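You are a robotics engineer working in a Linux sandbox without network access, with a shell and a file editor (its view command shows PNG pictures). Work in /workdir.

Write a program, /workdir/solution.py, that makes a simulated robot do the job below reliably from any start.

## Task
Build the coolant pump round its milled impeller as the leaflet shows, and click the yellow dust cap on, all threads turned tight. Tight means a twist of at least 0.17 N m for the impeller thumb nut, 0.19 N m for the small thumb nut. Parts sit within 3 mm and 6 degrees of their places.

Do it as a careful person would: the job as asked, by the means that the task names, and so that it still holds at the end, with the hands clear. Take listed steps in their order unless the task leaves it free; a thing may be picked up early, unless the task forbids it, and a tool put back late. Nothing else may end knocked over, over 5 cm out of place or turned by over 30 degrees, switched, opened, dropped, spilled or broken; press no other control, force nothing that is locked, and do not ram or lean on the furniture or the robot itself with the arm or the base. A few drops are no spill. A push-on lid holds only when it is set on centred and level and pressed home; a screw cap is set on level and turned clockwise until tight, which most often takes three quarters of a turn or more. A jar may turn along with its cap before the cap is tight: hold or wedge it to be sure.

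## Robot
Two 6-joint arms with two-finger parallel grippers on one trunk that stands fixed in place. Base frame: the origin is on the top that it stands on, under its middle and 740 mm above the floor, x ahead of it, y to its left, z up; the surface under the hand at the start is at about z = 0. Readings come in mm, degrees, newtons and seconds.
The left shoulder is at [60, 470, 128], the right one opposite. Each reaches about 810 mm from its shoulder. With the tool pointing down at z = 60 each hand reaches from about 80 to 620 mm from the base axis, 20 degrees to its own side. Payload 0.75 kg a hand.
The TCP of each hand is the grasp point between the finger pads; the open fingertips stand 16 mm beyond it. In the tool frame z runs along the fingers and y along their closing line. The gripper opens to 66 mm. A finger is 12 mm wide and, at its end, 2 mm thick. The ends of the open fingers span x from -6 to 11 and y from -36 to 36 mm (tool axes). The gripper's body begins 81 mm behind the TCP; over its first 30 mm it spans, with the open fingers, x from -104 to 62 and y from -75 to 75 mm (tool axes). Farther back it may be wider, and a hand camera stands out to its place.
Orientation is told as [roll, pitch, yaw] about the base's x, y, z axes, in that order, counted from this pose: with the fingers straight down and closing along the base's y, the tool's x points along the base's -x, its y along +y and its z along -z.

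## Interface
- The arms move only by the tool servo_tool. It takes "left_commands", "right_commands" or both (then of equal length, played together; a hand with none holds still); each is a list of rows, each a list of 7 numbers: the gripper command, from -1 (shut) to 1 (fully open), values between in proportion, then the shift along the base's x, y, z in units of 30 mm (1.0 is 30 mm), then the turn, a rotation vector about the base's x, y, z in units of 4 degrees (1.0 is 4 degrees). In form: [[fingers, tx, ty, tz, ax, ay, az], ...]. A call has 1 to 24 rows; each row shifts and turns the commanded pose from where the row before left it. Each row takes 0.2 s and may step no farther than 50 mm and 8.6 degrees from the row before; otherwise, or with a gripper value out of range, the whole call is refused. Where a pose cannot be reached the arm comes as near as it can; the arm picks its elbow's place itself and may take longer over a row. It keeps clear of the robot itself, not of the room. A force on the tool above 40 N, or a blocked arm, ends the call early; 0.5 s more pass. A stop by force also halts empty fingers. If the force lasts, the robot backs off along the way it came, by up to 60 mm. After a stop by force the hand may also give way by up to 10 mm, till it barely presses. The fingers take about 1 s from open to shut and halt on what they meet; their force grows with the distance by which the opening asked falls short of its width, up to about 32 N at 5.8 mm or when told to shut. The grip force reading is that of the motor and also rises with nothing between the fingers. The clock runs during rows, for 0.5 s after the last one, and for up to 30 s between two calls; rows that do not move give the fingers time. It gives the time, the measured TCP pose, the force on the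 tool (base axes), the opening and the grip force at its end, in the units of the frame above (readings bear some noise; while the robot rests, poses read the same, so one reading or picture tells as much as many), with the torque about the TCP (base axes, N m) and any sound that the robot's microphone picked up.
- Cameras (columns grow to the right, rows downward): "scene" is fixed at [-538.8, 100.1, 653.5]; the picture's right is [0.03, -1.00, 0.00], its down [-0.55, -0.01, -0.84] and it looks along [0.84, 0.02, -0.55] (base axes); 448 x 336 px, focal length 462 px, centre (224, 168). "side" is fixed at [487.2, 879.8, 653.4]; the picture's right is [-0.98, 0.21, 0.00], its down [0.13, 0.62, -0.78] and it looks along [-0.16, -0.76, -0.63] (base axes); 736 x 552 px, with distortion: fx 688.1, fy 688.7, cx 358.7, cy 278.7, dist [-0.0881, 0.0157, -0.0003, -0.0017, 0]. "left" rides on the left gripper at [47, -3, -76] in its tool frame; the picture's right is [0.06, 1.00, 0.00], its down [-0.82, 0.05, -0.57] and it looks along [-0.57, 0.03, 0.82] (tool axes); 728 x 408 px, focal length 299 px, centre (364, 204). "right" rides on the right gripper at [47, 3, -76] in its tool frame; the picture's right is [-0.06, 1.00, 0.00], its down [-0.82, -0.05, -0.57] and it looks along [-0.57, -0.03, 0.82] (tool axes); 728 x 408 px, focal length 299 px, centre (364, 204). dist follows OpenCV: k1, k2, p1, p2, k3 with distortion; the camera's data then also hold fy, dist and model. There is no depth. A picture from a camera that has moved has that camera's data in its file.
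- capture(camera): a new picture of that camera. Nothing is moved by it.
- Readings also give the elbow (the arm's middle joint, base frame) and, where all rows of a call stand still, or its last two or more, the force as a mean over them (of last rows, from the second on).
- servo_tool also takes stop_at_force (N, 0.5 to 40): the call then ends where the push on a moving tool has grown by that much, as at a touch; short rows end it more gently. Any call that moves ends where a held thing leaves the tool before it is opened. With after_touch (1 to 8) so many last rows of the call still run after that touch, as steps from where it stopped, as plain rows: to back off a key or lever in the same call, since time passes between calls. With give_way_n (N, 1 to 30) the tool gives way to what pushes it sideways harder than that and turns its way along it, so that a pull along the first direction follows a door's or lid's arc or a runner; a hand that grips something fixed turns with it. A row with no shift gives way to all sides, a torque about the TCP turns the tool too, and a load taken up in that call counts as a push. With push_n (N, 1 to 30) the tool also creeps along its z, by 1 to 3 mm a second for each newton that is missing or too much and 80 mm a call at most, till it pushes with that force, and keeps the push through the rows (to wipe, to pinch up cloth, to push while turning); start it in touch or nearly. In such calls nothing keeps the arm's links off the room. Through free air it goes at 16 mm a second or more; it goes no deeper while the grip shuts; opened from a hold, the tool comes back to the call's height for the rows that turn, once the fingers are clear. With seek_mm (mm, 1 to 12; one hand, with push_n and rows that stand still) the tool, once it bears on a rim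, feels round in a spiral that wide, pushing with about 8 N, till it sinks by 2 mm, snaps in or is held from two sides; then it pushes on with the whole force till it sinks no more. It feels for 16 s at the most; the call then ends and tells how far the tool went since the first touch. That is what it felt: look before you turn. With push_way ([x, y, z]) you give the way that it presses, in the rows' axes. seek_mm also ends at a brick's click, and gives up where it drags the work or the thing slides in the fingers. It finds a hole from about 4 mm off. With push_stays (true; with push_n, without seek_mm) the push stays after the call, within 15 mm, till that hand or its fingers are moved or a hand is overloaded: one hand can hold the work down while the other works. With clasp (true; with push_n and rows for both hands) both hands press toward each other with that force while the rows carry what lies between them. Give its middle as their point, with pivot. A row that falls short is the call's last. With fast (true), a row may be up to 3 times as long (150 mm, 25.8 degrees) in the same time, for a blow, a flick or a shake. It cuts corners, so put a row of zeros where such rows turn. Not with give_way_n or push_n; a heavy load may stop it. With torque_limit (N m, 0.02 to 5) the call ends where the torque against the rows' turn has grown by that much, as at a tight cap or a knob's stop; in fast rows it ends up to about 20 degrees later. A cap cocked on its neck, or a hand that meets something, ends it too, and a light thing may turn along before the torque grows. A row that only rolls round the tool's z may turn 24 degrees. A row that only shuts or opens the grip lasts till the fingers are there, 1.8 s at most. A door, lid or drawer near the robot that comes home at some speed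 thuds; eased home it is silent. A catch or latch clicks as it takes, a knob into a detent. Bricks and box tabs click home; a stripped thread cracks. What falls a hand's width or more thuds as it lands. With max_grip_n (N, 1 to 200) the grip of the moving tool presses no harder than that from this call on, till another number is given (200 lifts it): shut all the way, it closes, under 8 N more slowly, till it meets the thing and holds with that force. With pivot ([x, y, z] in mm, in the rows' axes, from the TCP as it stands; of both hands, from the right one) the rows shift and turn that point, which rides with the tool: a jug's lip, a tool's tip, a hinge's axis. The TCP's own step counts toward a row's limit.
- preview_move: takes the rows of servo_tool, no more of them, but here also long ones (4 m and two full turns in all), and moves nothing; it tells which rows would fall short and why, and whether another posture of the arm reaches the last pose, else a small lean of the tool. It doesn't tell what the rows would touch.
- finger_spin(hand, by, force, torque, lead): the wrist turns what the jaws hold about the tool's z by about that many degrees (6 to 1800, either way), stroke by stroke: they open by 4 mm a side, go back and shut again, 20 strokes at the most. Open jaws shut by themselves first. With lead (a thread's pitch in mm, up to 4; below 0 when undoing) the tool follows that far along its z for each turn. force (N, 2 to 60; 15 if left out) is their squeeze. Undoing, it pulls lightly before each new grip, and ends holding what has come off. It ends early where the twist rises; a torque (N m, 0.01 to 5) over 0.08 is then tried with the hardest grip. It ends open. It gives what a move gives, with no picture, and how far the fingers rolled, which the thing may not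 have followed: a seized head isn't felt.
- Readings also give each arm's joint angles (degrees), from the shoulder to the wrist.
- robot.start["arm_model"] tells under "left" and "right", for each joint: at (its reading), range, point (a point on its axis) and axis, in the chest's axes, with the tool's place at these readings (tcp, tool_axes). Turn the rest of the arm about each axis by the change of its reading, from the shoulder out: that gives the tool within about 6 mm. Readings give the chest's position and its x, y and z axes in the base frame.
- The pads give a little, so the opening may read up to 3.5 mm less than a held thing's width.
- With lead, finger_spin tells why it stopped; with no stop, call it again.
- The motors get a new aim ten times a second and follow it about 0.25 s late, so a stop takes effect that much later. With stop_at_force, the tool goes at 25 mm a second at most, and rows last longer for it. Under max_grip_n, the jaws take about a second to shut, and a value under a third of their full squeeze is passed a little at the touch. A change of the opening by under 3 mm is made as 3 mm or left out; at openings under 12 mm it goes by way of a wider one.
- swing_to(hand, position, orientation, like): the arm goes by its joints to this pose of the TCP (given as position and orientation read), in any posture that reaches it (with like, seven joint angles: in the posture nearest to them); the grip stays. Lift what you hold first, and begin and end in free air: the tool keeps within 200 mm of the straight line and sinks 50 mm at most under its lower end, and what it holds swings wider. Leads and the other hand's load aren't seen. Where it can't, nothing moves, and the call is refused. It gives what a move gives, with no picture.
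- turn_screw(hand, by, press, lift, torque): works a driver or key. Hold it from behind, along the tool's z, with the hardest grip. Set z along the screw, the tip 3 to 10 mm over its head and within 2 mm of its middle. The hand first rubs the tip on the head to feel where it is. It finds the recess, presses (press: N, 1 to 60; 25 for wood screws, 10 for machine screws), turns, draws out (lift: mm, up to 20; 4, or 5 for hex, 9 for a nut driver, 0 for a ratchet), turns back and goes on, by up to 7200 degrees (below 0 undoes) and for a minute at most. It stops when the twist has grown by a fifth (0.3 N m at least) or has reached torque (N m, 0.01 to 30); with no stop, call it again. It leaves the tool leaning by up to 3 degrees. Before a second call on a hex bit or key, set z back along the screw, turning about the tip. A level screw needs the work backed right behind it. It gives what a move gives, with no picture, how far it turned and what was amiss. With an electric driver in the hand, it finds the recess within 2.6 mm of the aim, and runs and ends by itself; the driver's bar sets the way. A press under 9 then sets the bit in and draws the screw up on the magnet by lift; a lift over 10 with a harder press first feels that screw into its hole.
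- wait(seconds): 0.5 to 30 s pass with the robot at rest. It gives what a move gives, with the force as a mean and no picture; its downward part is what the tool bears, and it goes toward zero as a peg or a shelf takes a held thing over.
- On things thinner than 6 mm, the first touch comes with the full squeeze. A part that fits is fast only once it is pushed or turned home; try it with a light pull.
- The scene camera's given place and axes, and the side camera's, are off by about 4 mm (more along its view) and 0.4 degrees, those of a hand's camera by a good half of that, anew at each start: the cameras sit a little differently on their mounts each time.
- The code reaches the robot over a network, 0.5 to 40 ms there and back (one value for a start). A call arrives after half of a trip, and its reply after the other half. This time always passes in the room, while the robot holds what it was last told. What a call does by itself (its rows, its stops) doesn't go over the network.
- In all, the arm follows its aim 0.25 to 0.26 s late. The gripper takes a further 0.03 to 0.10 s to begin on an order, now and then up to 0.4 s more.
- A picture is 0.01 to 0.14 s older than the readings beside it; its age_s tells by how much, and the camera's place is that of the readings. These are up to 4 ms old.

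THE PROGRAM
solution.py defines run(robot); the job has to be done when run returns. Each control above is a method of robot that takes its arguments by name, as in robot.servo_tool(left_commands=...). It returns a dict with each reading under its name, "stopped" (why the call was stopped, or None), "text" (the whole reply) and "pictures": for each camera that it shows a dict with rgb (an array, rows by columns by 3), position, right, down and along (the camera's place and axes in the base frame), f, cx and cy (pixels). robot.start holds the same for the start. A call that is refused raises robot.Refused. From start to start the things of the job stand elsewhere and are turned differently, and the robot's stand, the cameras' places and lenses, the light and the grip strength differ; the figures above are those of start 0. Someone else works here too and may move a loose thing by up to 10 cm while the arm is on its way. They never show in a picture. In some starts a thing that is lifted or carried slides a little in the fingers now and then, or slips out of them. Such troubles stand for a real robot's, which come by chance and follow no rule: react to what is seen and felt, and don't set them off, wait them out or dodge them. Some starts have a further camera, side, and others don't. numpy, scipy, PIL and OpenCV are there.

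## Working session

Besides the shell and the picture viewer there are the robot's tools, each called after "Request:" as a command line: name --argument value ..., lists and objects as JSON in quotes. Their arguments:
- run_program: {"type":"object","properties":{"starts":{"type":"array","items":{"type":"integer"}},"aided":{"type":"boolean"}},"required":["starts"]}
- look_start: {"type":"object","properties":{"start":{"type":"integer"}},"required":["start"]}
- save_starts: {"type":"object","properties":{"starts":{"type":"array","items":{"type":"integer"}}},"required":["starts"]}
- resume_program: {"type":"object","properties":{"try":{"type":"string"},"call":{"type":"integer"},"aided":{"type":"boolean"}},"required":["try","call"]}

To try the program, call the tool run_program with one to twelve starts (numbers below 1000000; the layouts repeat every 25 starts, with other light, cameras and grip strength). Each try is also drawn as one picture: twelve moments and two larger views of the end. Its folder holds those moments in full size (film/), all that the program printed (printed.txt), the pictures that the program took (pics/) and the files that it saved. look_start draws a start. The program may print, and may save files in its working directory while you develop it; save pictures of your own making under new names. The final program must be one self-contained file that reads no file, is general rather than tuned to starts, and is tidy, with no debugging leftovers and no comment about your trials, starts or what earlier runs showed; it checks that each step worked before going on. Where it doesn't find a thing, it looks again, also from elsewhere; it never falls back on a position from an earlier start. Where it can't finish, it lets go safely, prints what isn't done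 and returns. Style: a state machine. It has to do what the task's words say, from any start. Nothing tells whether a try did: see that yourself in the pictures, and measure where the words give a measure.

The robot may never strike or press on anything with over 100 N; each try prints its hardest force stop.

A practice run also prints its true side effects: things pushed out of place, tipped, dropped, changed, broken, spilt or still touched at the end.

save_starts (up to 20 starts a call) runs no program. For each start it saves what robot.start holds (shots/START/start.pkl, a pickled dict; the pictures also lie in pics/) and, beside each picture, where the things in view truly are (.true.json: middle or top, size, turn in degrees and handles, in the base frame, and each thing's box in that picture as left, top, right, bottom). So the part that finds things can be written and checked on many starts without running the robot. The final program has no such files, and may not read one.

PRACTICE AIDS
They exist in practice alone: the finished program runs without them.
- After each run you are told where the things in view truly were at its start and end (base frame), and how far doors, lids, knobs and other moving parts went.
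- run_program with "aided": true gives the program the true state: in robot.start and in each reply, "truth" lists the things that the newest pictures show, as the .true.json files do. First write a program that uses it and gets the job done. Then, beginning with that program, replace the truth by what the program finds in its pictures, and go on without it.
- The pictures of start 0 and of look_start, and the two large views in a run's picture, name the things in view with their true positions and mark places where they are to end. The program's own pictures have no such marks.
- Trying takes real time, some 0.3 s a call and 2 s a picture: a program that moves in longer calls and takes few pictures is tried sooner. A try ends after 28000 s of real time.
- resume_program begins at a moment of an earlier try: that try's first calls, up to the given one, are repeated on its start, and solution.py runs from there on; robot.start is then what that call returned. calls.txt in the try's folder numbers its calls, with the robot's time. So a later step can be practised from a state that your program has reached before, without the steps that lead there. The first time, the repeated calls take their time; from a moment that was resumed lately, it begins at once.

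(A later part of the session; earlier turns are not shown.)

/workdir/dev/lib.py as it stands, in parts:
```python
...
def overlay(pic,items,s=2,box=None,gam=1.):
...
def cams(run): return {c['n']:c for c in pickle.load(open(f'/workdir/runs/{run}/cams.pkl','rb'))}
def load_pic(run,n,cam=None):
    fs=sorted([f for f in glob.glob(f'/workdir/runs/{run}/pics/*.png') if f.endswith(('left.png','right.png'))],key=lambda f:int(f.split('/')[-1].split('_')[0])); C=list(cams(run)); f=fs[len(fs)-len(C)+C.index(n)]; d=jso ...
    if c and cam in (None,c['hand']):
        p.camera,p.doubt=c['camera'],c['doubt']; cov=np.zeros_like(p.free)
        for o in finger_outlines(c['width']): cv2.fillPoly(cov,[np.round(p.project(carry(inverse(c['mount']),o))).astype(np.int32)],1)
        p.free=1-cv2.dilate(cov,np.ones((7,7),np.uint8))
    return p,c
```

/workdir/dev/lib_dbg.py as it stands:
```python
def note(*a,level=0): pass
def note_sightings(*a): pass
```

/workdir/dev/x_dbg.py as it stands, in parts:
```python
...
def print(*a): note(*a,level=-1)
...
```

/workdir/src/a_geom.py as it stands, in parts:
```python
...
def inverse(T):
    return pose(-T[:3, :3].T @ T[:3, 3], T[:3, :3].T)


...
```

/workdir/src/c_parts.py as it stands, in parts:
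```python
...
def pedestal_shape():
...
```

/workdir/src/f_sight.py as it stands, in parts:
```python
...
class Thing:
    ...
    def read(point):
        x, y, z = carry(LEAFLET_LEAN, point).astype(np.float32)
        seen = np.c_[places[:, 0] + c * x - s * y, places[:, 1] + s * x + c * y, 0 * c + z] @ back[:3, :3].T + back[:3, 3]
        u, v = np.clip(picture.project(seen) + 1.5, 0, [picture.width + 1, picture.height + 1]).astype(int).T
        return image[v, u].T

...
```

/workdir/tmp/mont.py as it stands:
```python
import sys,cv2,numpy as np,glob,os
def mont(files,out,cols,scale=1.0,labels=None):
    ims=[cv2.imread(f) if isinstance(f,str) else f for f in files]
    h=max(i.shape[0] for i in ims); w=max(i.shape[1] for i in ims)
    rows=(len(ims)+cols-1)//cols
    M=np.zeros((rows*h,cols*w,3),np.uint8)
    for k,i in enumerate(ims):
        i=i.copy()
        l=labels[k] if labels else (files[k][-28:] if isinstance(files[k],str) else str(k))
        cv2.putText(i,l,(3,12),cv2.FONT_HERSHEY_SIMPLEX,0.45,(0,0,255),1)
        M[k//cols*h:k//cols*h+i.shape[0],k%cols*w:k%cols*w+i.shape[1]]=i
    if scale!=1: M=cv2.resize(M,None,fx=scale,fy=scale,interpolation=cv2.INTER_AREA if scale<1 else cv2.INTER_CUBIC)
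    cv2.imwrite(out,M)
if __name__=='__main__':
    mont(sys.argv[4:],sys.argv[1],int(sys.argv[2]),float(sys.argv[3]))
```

```bash
cd /workdir; dev/lg 018_start16 1 | awk -F'[][]' '$2>=305' | cut -c1-170 | head -120
```

```text
[305] == pick casing t=0
[309]   spot share 0.87 [ 0.   0.4  0.1 -0.1  0.1  0.1]
[313]   at grasp [0.  0.3 0.3 0.3 0.2 0.7]
[315]   load share 0.88 [ 0.2  0.2 -0.4 -0.1  0.2  0.1] w 8.20
[317]   load share 0.88 [ 0.1 -0.  -0.2 -0.1 -0.3  0. ] w 8.20
[317] == align casing t=0
[320]   load share 0.83 [ 0.1 -0.1 -0.1  0.  -0.2 -0.1] w 8.20
[320]   pedestal True share 0.69 n 68 [ 0.7  0.8 -0.5 -0.  -0.1  0.1]
[327]   load share 0.83 [ 0.1  0.   0.   0.1 -0.1  0. ] w 8.20
[329]   off 2 [0.4 0.6 1. ] [-0.   0.1  0.1]
[329] == insert casing t=0
[347]   lower 3.00 [ 0.8 -0.5 -1.5] [2.0, -2.8, 8.5]
[347] == release casing t=386
[350] == check casing t=390
[351]   pedestal True share 0.43 n 106 [-0.2 -0.3  0.2 -0.1 -0.1  0.1]
[351]  CHECK casing share 0.91 n 88 [ 0.3 -0.3 -0.6  0.2 -0.  -0.4] seat 0.91 others 0.34
[351]    truth pump casing [ 2.  0. 60.] [40.0, 80.0] tilt 0 ped [310.0, 80.0] -90.00
[351] == next_step inlet cover t=0
[351] == find inlet cover t=0
[351] == approach inlet cover t=0
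[351]  plan left lean -16 direct True cost 9 [-70.   45.7  56.6  -4.2  60.3   3.9] [ 256.7 -103.2   -1.8]
[353]   sees inlet-cover 257,-103 0.83/1.3, dust-cap 381,-265 0.93/0.8, dowel-holder 234,-273 0.76/0.9, small-nut 410,-63 0.77/1.3
[353]  plan left lean -16 direct True cost 5 [-69.9  45.7  56.4  -4.3  60.4   4.1] [ 257.1 -103.2   -1. ]
[354] == pick inlet cover t=0
[358]   spot share 0.91 [ 0.2 -0.1  0.4 -0.1  0.   0. ]
[362]   at grasp [-1.2 -0.   1.  -0.1 -0.5 -0.1]
[364]   load share 0.88 [ 0.4 -0.   0.2 -0.2 -0.  -0. ] w 34.30
[366]   load first 0.77 other 0.78 [ 0.  0.  0. -0. -0.  0.]
[366]   load share 0.77 [-0.   0.  -0.   0.   0.2 -0. ] w 34.30
[366] == align inlet cover t=0
[368]   load share 0.85 [ 0.   0.1 -0.1 -0.1 -0.1  0. ] w 34.30
[368]   pedestal True share 0.86 n 5 [ 5.1 -2.6  1.6 -0.2 -2.3 -2.4]
[373]   pedestal False share 0.00 n 0 [0. 0. 0. 0. 0. 0.]
[373] == back_off inlet cover t=0
[374] == align inlet cover t=417
[376]   load share 0.85 [ 0. -0.  0.  0.  0. -0.] w 34.30
[376]   pedestal False share 0.00 n 0 [-0.9  1.8  0.   0.   0.   3. ]
[376]   pedestal False share 0.00 n 0 [-0.9  1.8  0.   0.   0.   3. ]
[376] == find_pedestal inlet cover t=0
[379]   sees dowel-holder 241,-276 0.90/0.3, small-nut 132,51 0.82/0.3, small-nut 419,-69 0.79/0.3, small-nut 491,163 0.76/0.3, dust-cap 387,-268 0.38/0.3
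[379]   sees small-nut 411,-64 0.85/0.5, small-nut 124,53 0.81/0.5, small-nut 481,167 0.78/0.5, dowel-holder 234,-274 0.48/0.6
[379] == calibrate inlet cover t=0
[381]   pedestal True share 0.73 n 25 [ 0.5 -1.7 -0.3  0.8  0.3  0.4]
[381]   sees small-nut 123,53 0.85/1.4, small-nut 410,-65 0.80/0.8, small-nut 482,168 0.77/1.0
[381] offsets left [-0.5  0.2 -0.2  2.8  1.5  1.1] [307.9  81.5 -89.6]
[381] == align inlet cover t=0
[383]   load share 0.85 [ 0.1  0.   0.1 -0.  -0.1 -0. ] w 34.30
[383]   pedestal True share 0.90 n 5 [-1.  -3.5  0.1 -1.7  0.4 -0.5]
[388]   pedestal False share 0.00 n 0 [0. 0. 0. 0. 0. 0.]
[388] == back_off inlet cover t=0
[389] == align inlet cover t=436
[391]   load share 0.85 [-0. -0.  0. -0.  0.  0.] w 34.30
[391]   pedestal True share 0.90 n 5 [-0.3 -3.5  1.3 -1.6  0.6 -0.2]
[396]   pedestal False share 0.00 n 0 [0. 0. 0. 0. 0. 0.]
[396] == back_off inlet cover t=0
[397] == align inlet cover t=442
[399]   load share 0.85 [-0. -0. -0. -0.  0.  0.] w 34.30
[399]   pedestal True share 0.81 n 5 [-0.4 -4.1  0.6 -2.4  1.  -0. ]
[404]   pedestal False share 0.00 n 0 [0. 0. 0. 0. 0. 0.]
[404] == back_off inlet cover t=0
[405] == align inlet cover t=449
[407]   load share 0.86 [-0. -0. -0.  0. -0. -0.] w 34.30
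[407]   pedestal True share 0.93 n 5 [-0.9 -1.9 -0.1 -0.8  1.1  0.1]
[412]   pedestal False share 0.00 n 0 [0. 0. 0. 0. 0. 0.]
[412] == back_off inlet cover t=0
[413] == align inlet cover t=455
[415]   load share 0.85 [ 0.  0.  0. -0. -0.  0.] w 34.30
[415]   pedestal True share 0.71 n 5 [ 1.4 -2.   1.2 -0.8 -0.7 -0.7]
[420]   pedestal False share 0.00 n 0 [0. 0. 0. 0. 0. 0.]
[420] == back_off inlet cover t=0
[421] == align inlet cover t=462
[423]   load share 0.86 [-0. -0. -0.  0.  0.  0.] w 34.30
[423]   pedestal False share 0.00 n 0 [-1.6  4.2  0.   0.  -0.   6. ]
[423]   pedestal False share 0.00 n 0 [-1.6  4.2  0.  -0.  -0.   6. ]
[423] == find_pedestal inlet cover t=0
[426]   sees dowel-holder 241,-276 0.91/0.3, small-nut 132,51 0.84/0.3, small-nut 419,-69 0.77/0.3, small-nut 491,163 0.71/0.3, dust-cap 387,-268 0.40/0.3
[426]   sees small-nut 411,-64 0.85/0.5, small-nut 124,53 0.84/0.5, small-nut 481,167 0.78/0.5, dowel-holder 234,-274 0.48/0.6
[426] == calibrate inlet cover t=0
[428]   pedestal True share 0.76 n 28 [ 1.1 -1.6 -0.1  0.9  0.3  0.4]
[428]   sees small-nut 123,53 0.83/1.4, small-nut 411,-66 0.82/0.8, small-nut 482,168 0.74/1.0
[428] offsets left [-0.5  0.3 -0.3  2.9  1.5  1.1] [308.   80.9 -89.7]
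[428] == align inlet cover t=0
[430]   load share 0.85 [ 0.   0.   0.  -0.  -0.1  0. ] w 34.30
[430]   pedestal True share 0.78 n 6 [-1.2 -3.2  0.4 -1.7  0.3 -0.4]
[435]   pedestal False share 0.00 n 0 [0. 0. 0. 0. 0. 0.]
[435] == back_off inlet cover t=0
[436] == align inlet cover t=480
[438]   load share 0.85 [ 0.  0.  0.  0.  0. -0.] w 34.30
[438]   pedestal False share 0.00 n 0 [-2.1  1.2 -2.5  0.4  2.1  0. ]
[438]   pedestal False share 0.00 n 0 [-2.1  1.2 -2.5  0.4  2.1  0. ]
[438] == find_pedestal inlet cover t=0
[441]   sees dowel-holder 241,-276 0.91/0.3, small-nut 132,51 0.81/0.3, small-nut 419,-69 0.77/0.3, small-nut 491,163 0.74/0.3, dust-cap 387,-268 0.39/0.3
[441]   sees small-nut 411,-65 0.84/0.5, small-nut 124,53 0.83/0.5, small-nut 481,167 0.78/0.5, dowel-holder 234,-274 0.49/0.6
[441] == calibrate inlet cover t=0
[443]   pedestal True share 0.74 n 29 [ 0.8 -1.8  0.1  0.9  0.1  0.4]
[443]   sees small-nut 123,53 0.81/1.4, small-nut 411,-65 0.81/0.8, small-nut 482,168 0.75/1.0
[443] offsets left [-0.6  0.3 -0.3  2.9  1.5  1.1] [307.8  81.5 -89.7]
[443] == align inlet cover t=0
[443] Giving up: lining up the inlet cover has failed 10 times
[445]   load share 0.86 [ 0.  0.  0.  0. -0.  0.] w 34.30
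[452]   lower 3.00 [ 0.   0.  -0.2] [-0.7, 0.2, 15.5]
[452]   set down at [332.1 283.6  -0.2] 15.50
[458] Not done: inlet cover, small thumb nut, small thumb nut, small thumb nut, dust cap
```

```bash
cd /workdir; cat > tmp/v1.py <<'E'
exec(open('/workdir/dev/lib.py').read())
ims=[]
for run,n in (('018_start16',368),('018_start16',373),('018_start23',129),('018_start23',134),('018_start23',152),('018_start23',270)):
    try: p,c=load_pic(run,n)
    except Exception as e: print(run,n,list(cams(run))); continue
    ims.append(overlay(p,[(pedestal_shape(),inverse(p.camera)@c['ped'])],1))
while len(ims)%2: ims.append(ims[0]*0)
cv2.imwrite('/workdir/tmp/o.png',np.vstack([np.hstack(ims[i:i+2]) for i in range(0,len(ims),2)]))
E
python3 tmp/v1.py;  dev/lg 018_start2 0 | awk -F'[][]' '$2>=100 && $2<=260' | cut -c1-170
```

```text
[106] == back_off bronze spacer t=0
[107] == align bronze spacer t=113
[118] == insert bronze spacer t=0
[130]   sought [-0.  -0.1  0.2] [1.9, -4.1, 5.2] time: 133.5
left_elbow: [144.0, 298.0, 365.9]
right_position: [206.3, -330.2, 250.1]
[131] == release bronze spacer t=134
[134] == check bronze spacer t=138
[135]  CHECK bronze spacer share 0.86 n 32 [ 0.2  0.   0.7 -0.3 -0.3 -0. ] seat 0.86 others 0.85
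[135]    truth bronze spacer [ 0.  0. 54.] [49.0, 58.0] tilt 0 ped [276.0, 49.0] -135.00
[135] == next_step dowel pin t=0
[135] == find dowel pin t=0
[135] == approach dowel pin t=0
[135]  plan right lean -16 direct True cost 11 [ 97.3  -6.1 136.2   1.6  35.5 -12.4] [  13.6 -160.5    4.1]
[140] == pick dowel pin t=0
[152]   load share 0.64 [-0.2 -0.3  2.4  2.2 -2.5  0.1] w 6.40
[152] == align dowel pin t=0
[152] == set_down dowel pin t=0
[162]   set down at [104.   21.    1.3] 15.50
[165] == approach dowel pin t=170
[165]  plan left lean 0 direct True cost 1 [-85.5  25.8  89.9   0.7  62.2  -5.5] [104.  21.   0.]
[168] == find dowel pin t=0
[168] == approach dowel pin t=0
[168]  plan right lean -16 direct True cost 11 [105.  -13.3 143.8  -1.7  35.1  -3. ] [ -11.1 -206.4    3.8]
[172] == pick dowel pin t=0
[184] == align dowel pin t=0
[195] == insert dowel pin t=0
[206] == release dowel pin t=212
[209] == check dowel pin t=216
[210]  CHECK dowel pin share 0.80 n 22 [-0.2  0.1 -0.5  0.3 -0.1 -0. ] seat 0.80 others 0.67
[210]    truth dowel pin [-45.3  25.5  46. ] [26.0, 66.0] tilt 0 ped [276.0, 49.0] -135.00
[210] == next_step dowel pin t=0
[210] == find dowel pin t=0
[210] == search dowel pin t=0
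[257] == find dowel pin t=0
[257] == approach dowel pin t=0
[257]  plan right lean -16 direct True cost 7 [ 97.5  -6.2 136.4   2.2  35.5 -14.6] [  11.1 -162.3    4. ]
[260] == find dowel pin t=0
[260] == search dowel pin t=0
```

View /workdir/tmp/o.png

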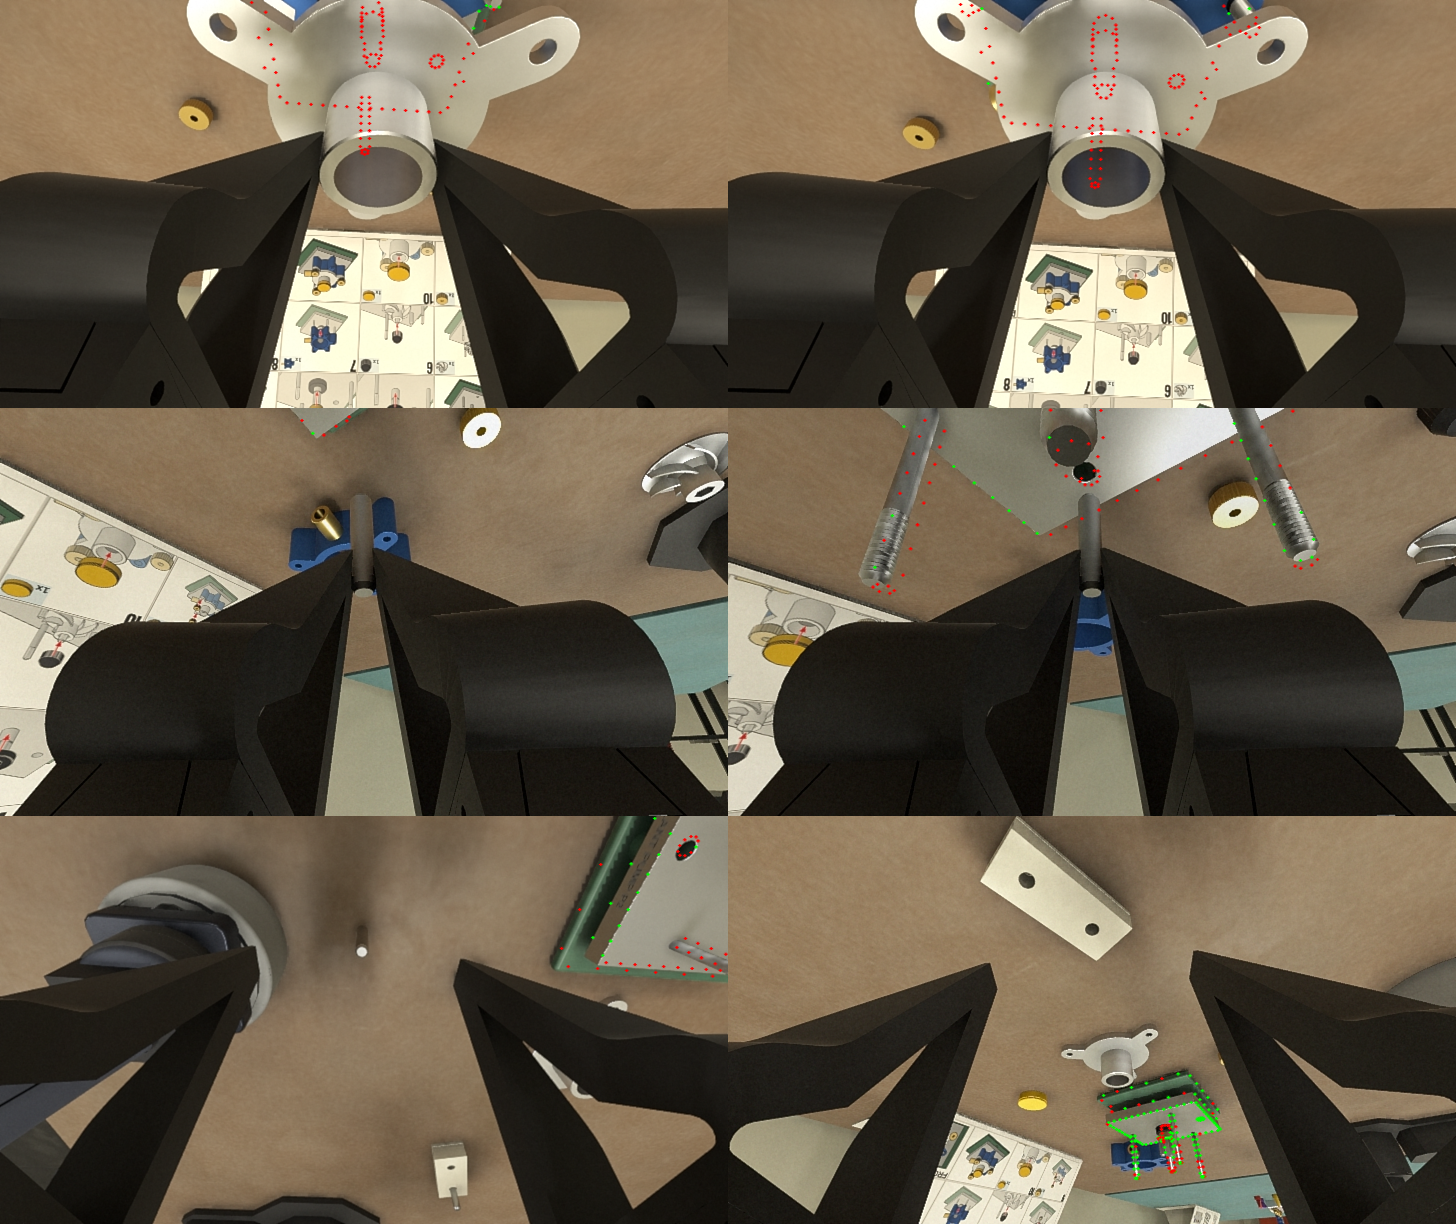

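```bash
cd /workdir; dev/lg 018_start2 2 | awk -F'[][]' '$2>=84 && $2<=153' | cut -c1-170; for r in 015_start6 018_start0 018_start16 018_start23 018_start2; do echo $r; dev/lg $r 2 | awk '/ plan /{l=$3" "$5} /== align/{k=$4" "$5; s=""} /pedestal (True|False)/{s=s" "$5"/"$7} /== (insert|back_off)/{print "  ",k,l,$3,s}'; done
```

```text
[85]   load share 0.84 [-0.  -0.   0.1 -0.1 -0.  -0. ] w 19.80
[85]   pedestal True share 0.78 n 130 [-0.3  0.  -0.2 -0.   0.1  0.1]
[88]   off 14 [-0.2  0.6 -2. ] [ 0.6  0.3 -0. ]
[90]   pedestal True share 0.79 n 125 [ 0.1 -0.3 -0.1 -0.   0.1  0. ]
[90]   off 9 [-0.9  0.6 -2.1] [0.5 0.3 0. ]
[92]   load share 0.88 [-0.   0.   0.1 -0.   0.   0. ] w 19.80
[92]   pedestal True share 0.80 n 126 [ 0.1  0.3  0.1  0.  -0.   0. ]
[92]   off 5 [ 0.2 -0.2  1.5] [ 0.3  0.2 -0. ]
[94]   pedestal True share 0.79 n 125 [-0. -0. -0.  0. -0.  0.]
[94]   off 2 [ 1.5 -0.2  2.3] [ 0.1  0.1 -0. ]
[94] == back_off bronze spacer t=0
[95] == align bronze spacer t=105
[97]   load share 0.82 [-0.  -0.  -0.  -0.   0.1  0. ] w 19.80
[97]   pedestal True share 0.78 n 125 [-0.1 -0.3 -0.  -0.1  0.1 -0.1]
[100]   off 14 [ 0.7  1.4 -0.7] [0.1 0.  0.1]
[102]   pedestal True share 0.81 n 124 [-0.   0.1 -0.2  0.   0.1  0.1]
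[102]   off 9 [-0.5 -1.2 -1.9] [ 0.1  0.1 -0. ]
[104]   load share 0.87 [-0.   0.   0.1  0.1 -0.1 -0. ] w 19.80
[104]   pedestal True share 0.80 n 128 [ 0.  -0.1  0.2  0.  -0.   0. ]
[104]   off 5 [-1.5  1.2 -0.2] [ 0.2 -0.   0.1]
[106]   pedestal True share 0.80 n 125 [ 0.3  0.2 -0.   0.  -0.  -0. ]
[106]   off 2 [-0.6  1.3  2. ] [ 0.  -0.1  0.1]
[106] == back_off bronze spacer t=0
[107] == align bronze spacer t=113
[109]   load share 0.84 [-0.  -0.  -0.1 -0.1  0.1  0. ] w 19.80
[109]   pedestal True share 0.77 n 129 [ 0.   0.  -0.2 -0.1  0.  -0. ]
[112]   off 14 [ 0.6  0.1 -1.1] [-0.   0.2  0.2]
[114]   pedestal True share 0.80 n 124 [-0.2 -0.1 -0.   0.1  0.   0. ]
[114]   off 9 [ 0.5 -1.1 -2.9] [-0.2 -0.   0.1]
[116]   load share 0.86 [-0.   0.   0.1  0.  -0.   0. ] w 19.80
[116]   pedestal True share 0.78 n 128 [-0.1 -0.   0.1  0.   0.  -0. ]
[116]   off 5 [-1.   0.3 -2.2] [0.1 0.1 0.2]
[118]   pedestal True share 0.78 n 128 [-0.1 -0.1  0.   0.   0.  -0. ]
[118]   off 2 [-0.9  0.3  0.6] [0.1 0.1 0.3]
[118] == insert bronze spacer t=0
[119]   lower 3 [-0.6  0.  50.4] [-4.7, 11.4, -0.9]
[120]   lower 3 [ 0.7 -0.  49.4] [-0.4, 5.0, 1.9]
[121]   lower 3 [ 2.  -0.2 47.9] [0.7, -1.3, 4.9]
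[122]   lower 3 [ 2.  -0.1 44.8] [2.4, -1.1, 4.6]
[123]   lower 6.00 [ 1.8 -0.3 39.1] [0.5, -0.8, 5.2]
[124]   lower 6.00 [ 1.7 -0.2 33.8] [1.8, -1.7, 5.1]
[125]   lower 6.00 [ 0.2  0.2 27. ] [0.7, -0.1, 5.7]
[126]   lower 6.00 [-0.1  0.1 21.4] [-0.1, 2.4, 5.9]
[127]   lower 6.00 [ 0.  -0.2 16.1] [-1.3, 2.6, 6.3]
[128]   lower 6.00 [0.3 0.1 9.8] [-1.0, 2.8, 6.8]
[129]   lower 6.00 [0.  0.1 8.4] [-2.3, 5.1, 14.2]
[130]   stopped: stopped in row 1 (left hand): it sank and bears again, or is held from two sides; the commanded pose is now the measured one
[130]   sought [-0.  -0.1  0.2] [1.9, -4.1, 5.2] time: 133.5
[131]   lower 3.00 [ 0.  -0.   0.2] [3.3, -7.6, 10.1]
[131] == release bronze spacer t=134
[134] == check bronze spacer t=138
[135]   pedestal True share 0.77 n 145 [-0.3  0.2  0.2  0.   0.   0.1]
[135]  CHECK bronze spacer share 0.86 n 32 [ 0.2  0.   0.7 -0.3 -0.3 -0. ] seat 0.86 others 0.85
[135]    truth bronze spacer [ 0.  0. 54.] [49.0, 58.0] tilt 0 ped [276.0, 49.0] -135.00
[135] == next_step dowel pin t=0
[135] == find dowel pin t=0
[135] == approach dowel pin t=0
[135]  plan right lean -16 direct True cost 11 [ 97.3  -6.1 136.2   1.6  35.5 -12.4] [  13.6 -160.5    4.1]
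[139]   pin share 0.65 n 22 scale 1.58
[139]   pin share 0.70 n 22 scale 1.58
[139]   sees dowel-holder 2,-185 0.81/1.6, small-nut 70,62 0.66/0.8, dowel-pin -11,-206 0.65/1.6, dowel-pin 14,-163 0.70/1.6
[139]  plan right lean -16 direct True cost 7 [ 97.1  -6.4 136.6   2.1  35.6 -13.8] [  14.1 -163.1    3.8]
[140] == pick dowel pin t=0
[144]   spot share 0.74 [ 0.   0.  -0.1 -0.4  0.1  0. ]
[148]   at grasp [-1.   0.6 -0.9 -0.1 -0.3  0.3]
[150]   load share 0.33 [ 0.  -0.   0.  -0.   0.1  0. ] w 6.40
[152]   load first 0.51 other 0.64 [-0.3 -0.2  2.4  2.3 -2.4  0.1]
[152]   load share 0.64 [-0.2 -0.3  2.4  2.2 -2.5  0.1] w 6.40
[152] == align dowel pin t=0
[152] == set_down dowel pin t=0
015_start6
   shaft seal left 0 insert  0.85/114 0.79/113 0.76/112 0.75/115
   bronze spacer left 0 insert  0.74/134 0.74/119 0.74/120 0.75/120
   dowel pin right -8 back_off  0.82/95 0.64/90 0.61/87 0.57/79
   dowel pin right -8 insert  0.84/78 0.72/78 0.70/75 0.64/73
   dowel pin right -8 back_off  0.83/113 0.67/98 0.66/90 0.66/87
   dowel pin right -8 insert  0.82/116 0.67/95 0.65/91 0.67/90
   impeller t=242 left 0 insert  0.77/80 0.77/88 0.77/88 0.77/88
   impeller t=242 left 0 back_off  0.77/80 0.77/88 0.77/88 0.77/88
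   impeller t=264 left 0 insert  0.73/82 0.75/92 0.77/90 0.76/91
   impeller t=264 left 0 back_off  0.73/82 0.75/92 0.77/90 0.76/91
   impeller t=280 left 0 insert  0.75/90 0.77/87 0.78/91 0.80/89
   impeller t=280 left 0 back_off  0.75/90 0.77/87 0.78/91 0.80/89
   impeller t=299 left 0 insert  0.80/67 0.79/80 0.78/83 0.75/84
   impeller thumb left 0 insert  0.81/116 0.79/94 0.81/91 0.80/83
   impeller thumb left 0 back_off  0.81/116 0.79/94 0.81/91 0.80/83
   impeller thumb left 0 insert  0.81/116 0.82/85 0.81/88 0.80/88
   casing t=486 left 0 insert  0.73/33 0.72/33 0.76/32 0.75/34
   inlet cover right -8 back_off  0.78/33 0.81/25 0.84/24 0.82/25
   inlet cover right -8 insert  0.77/33 0.87/24 0.85/24 0.84/23
   small thumb right 0 insert  0.76/107 0.73/83 0.73/83 0.71/83
   small thumb left 0 insert  0.74/146 0.72/115 0.70/109 0.71/110
   small thumb right 0 insert  0.74/133 0.67/102 0.66/99 0.66/98
   small thumb right 0 back_off  0.74/133 0.67/102 0.66/99 0.66/98
   small thumb right 0 insert  0.71/134 0.67/104 0.66/100 0.66/99
   dust cap right 8 insert  0.78/122 0.77/146 0.75/146 0.75/145
018_start0
   shaft seal left -30 insert  0.82/73 0.84/70 0.81/67 0.82/67
   bronze spacer left 0 insert  0.77/128 0.79/124 0.80/125 0.80/129
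   dowel pin left -16 insert  0.81/84 0.68/85 0.66/79 0.70/72
   dowel pin left -30 insert  0.74/152 0.88/74 0.88/63 0.85/61
   impeller t=0 left 0 insert  0.88/64 0.85/80 0.83/83 0.82/83
   impeller thumb left 0 insert  0.80/108 0.84/80 0.84/79 0.84/76
   casing t=0 left -8 back_off  0.83/42 0.82/47 0.80/45 0.79/46
   casing t=378 left -8 insert  0.84/46 0.79/46 0.81/45 0.80/44
   inlet cover left -8 insert  0.71/25 0.76/26 0.80/27 0.80/27
   small thumb left 0 insert  0.77/114 0.76/83 0.74/82 0.71/80
   small thumb left 0 insert  0.72/86 0.67/61 0.69/60 0.69/59
   small thumb left 0 insert  0.76/130 0.75/95 0.75/96 0.74/95
   dust cap left -8 insert  0.71/93 0.71/98 0.70/115 0.69/109
018_start16
   shaft seal left 0 insert  0.80/78 0.83/73 0.82/71 0.85/69
   bronze spacer left 0 insert  0.80/108 0.78/89 0.78/86 0.76/87
   dowel pin right -30 insert  0.86/9 0.59/67 0.68/61 0.72/59
   dowel pin right -16 insert  0.67/134 0.60/87 0.61/89 0.60/86
   impeller t=0 left 0 insert  0.75/78 0.79/77 0.79/76 0.78/75
   impeller thumb left 0 insert  0.71/117 0.76/89 0.76/90 0.76/87
   casing t=0 left 0 insert  0.69/68 0.72/46 0.72/42 0.76/41
   inlet cover left -16 back_off  0.86/5 0.00/0
   inlet cover left -16 back_off  0.90/5 0.00/0
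   inlet cover left -16 back_off  0.90/5 0.00/0
   inlet cover left -16 back_off  0.81/5 0.00/0
   inlet cover left -16 back_off  0.93/5 0.00/0
   inlet cover left -16 back_off  0.71/5 0.00/0
   inlet cover left -16 back_off  0.78/6 0.00/0
018_start23
   shaft seal left 0 insert  0.79/82 0.83/71 0.85/70 0.82/72
   bronze spacer left 0 insert  0.81/112 0.78/87 0.76/86 0.76/87
   dowel pin right -30 back_off  0.60/9 0.29/70
   dowel pin right -30 insert  0.93/7 0.76/73 0.76/73 0.73/59
018_start2
   shaft seal left 0 insert  0.84/95 0.81/97 0.85/103 0.83/103
   bronze spacer left 0 back_off  0.78/130 0.79/125 0.80/126 0.79/125
   bronze spacer left 0 back_off  0.78/125 0.81/124 0.80/128 0.80/125
   bronze spacer left 0 insert  0.77/129 0.80/124 0.78/128 0.78/128
   dowel pin right -16 insert  0.74/52 0.70/69 0.64/73 0.63/75
```

```bash
cd /workdir; ls; wc -l src/*.py dev/*; ls runs
```

```text
bak
dev
pics
runs
shots
solution.py
src
start0
tmp
    90 src/a_geom.py
   110 src/b_shape.py
   201 src/c_parts.py
   183 src/d_vision.py
   362 src/e_arm.py
   143 src/f_sight.py
   109 src/g_room.py
   168 src/h_plan.py
   512 src/i_job.py
    63 dev/base.py
     6 dev/build.sh
    28 dev/h_exp.py
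     3 dev/lg
    56 dev/lib.py
     2 dev/lib_dbg.py
   109 dev/shapes.py
     1 dev/x_cfg.py
    70 dev/x_dbg.py
    25 dev/x_fric.py
    24 dev/x_fric2.py
    35 dev/x_id.py
   116 dev/x_lab.py
    21 dev/x_one.py
    26 dev/x_spin.py
    58 dev/x_two.py
  2521 total
003_start0
004_start0
005_start0
006_start0
006_start14
006_start4
007_start0
007_start14
007_start4
008_start14
009_start14
010_start14
011_start14
012_start14
013_start14
014_start14
014_start4
015_start6
016_start6
017_start6
018_start0
018_start16
018_start2
018_start23
```

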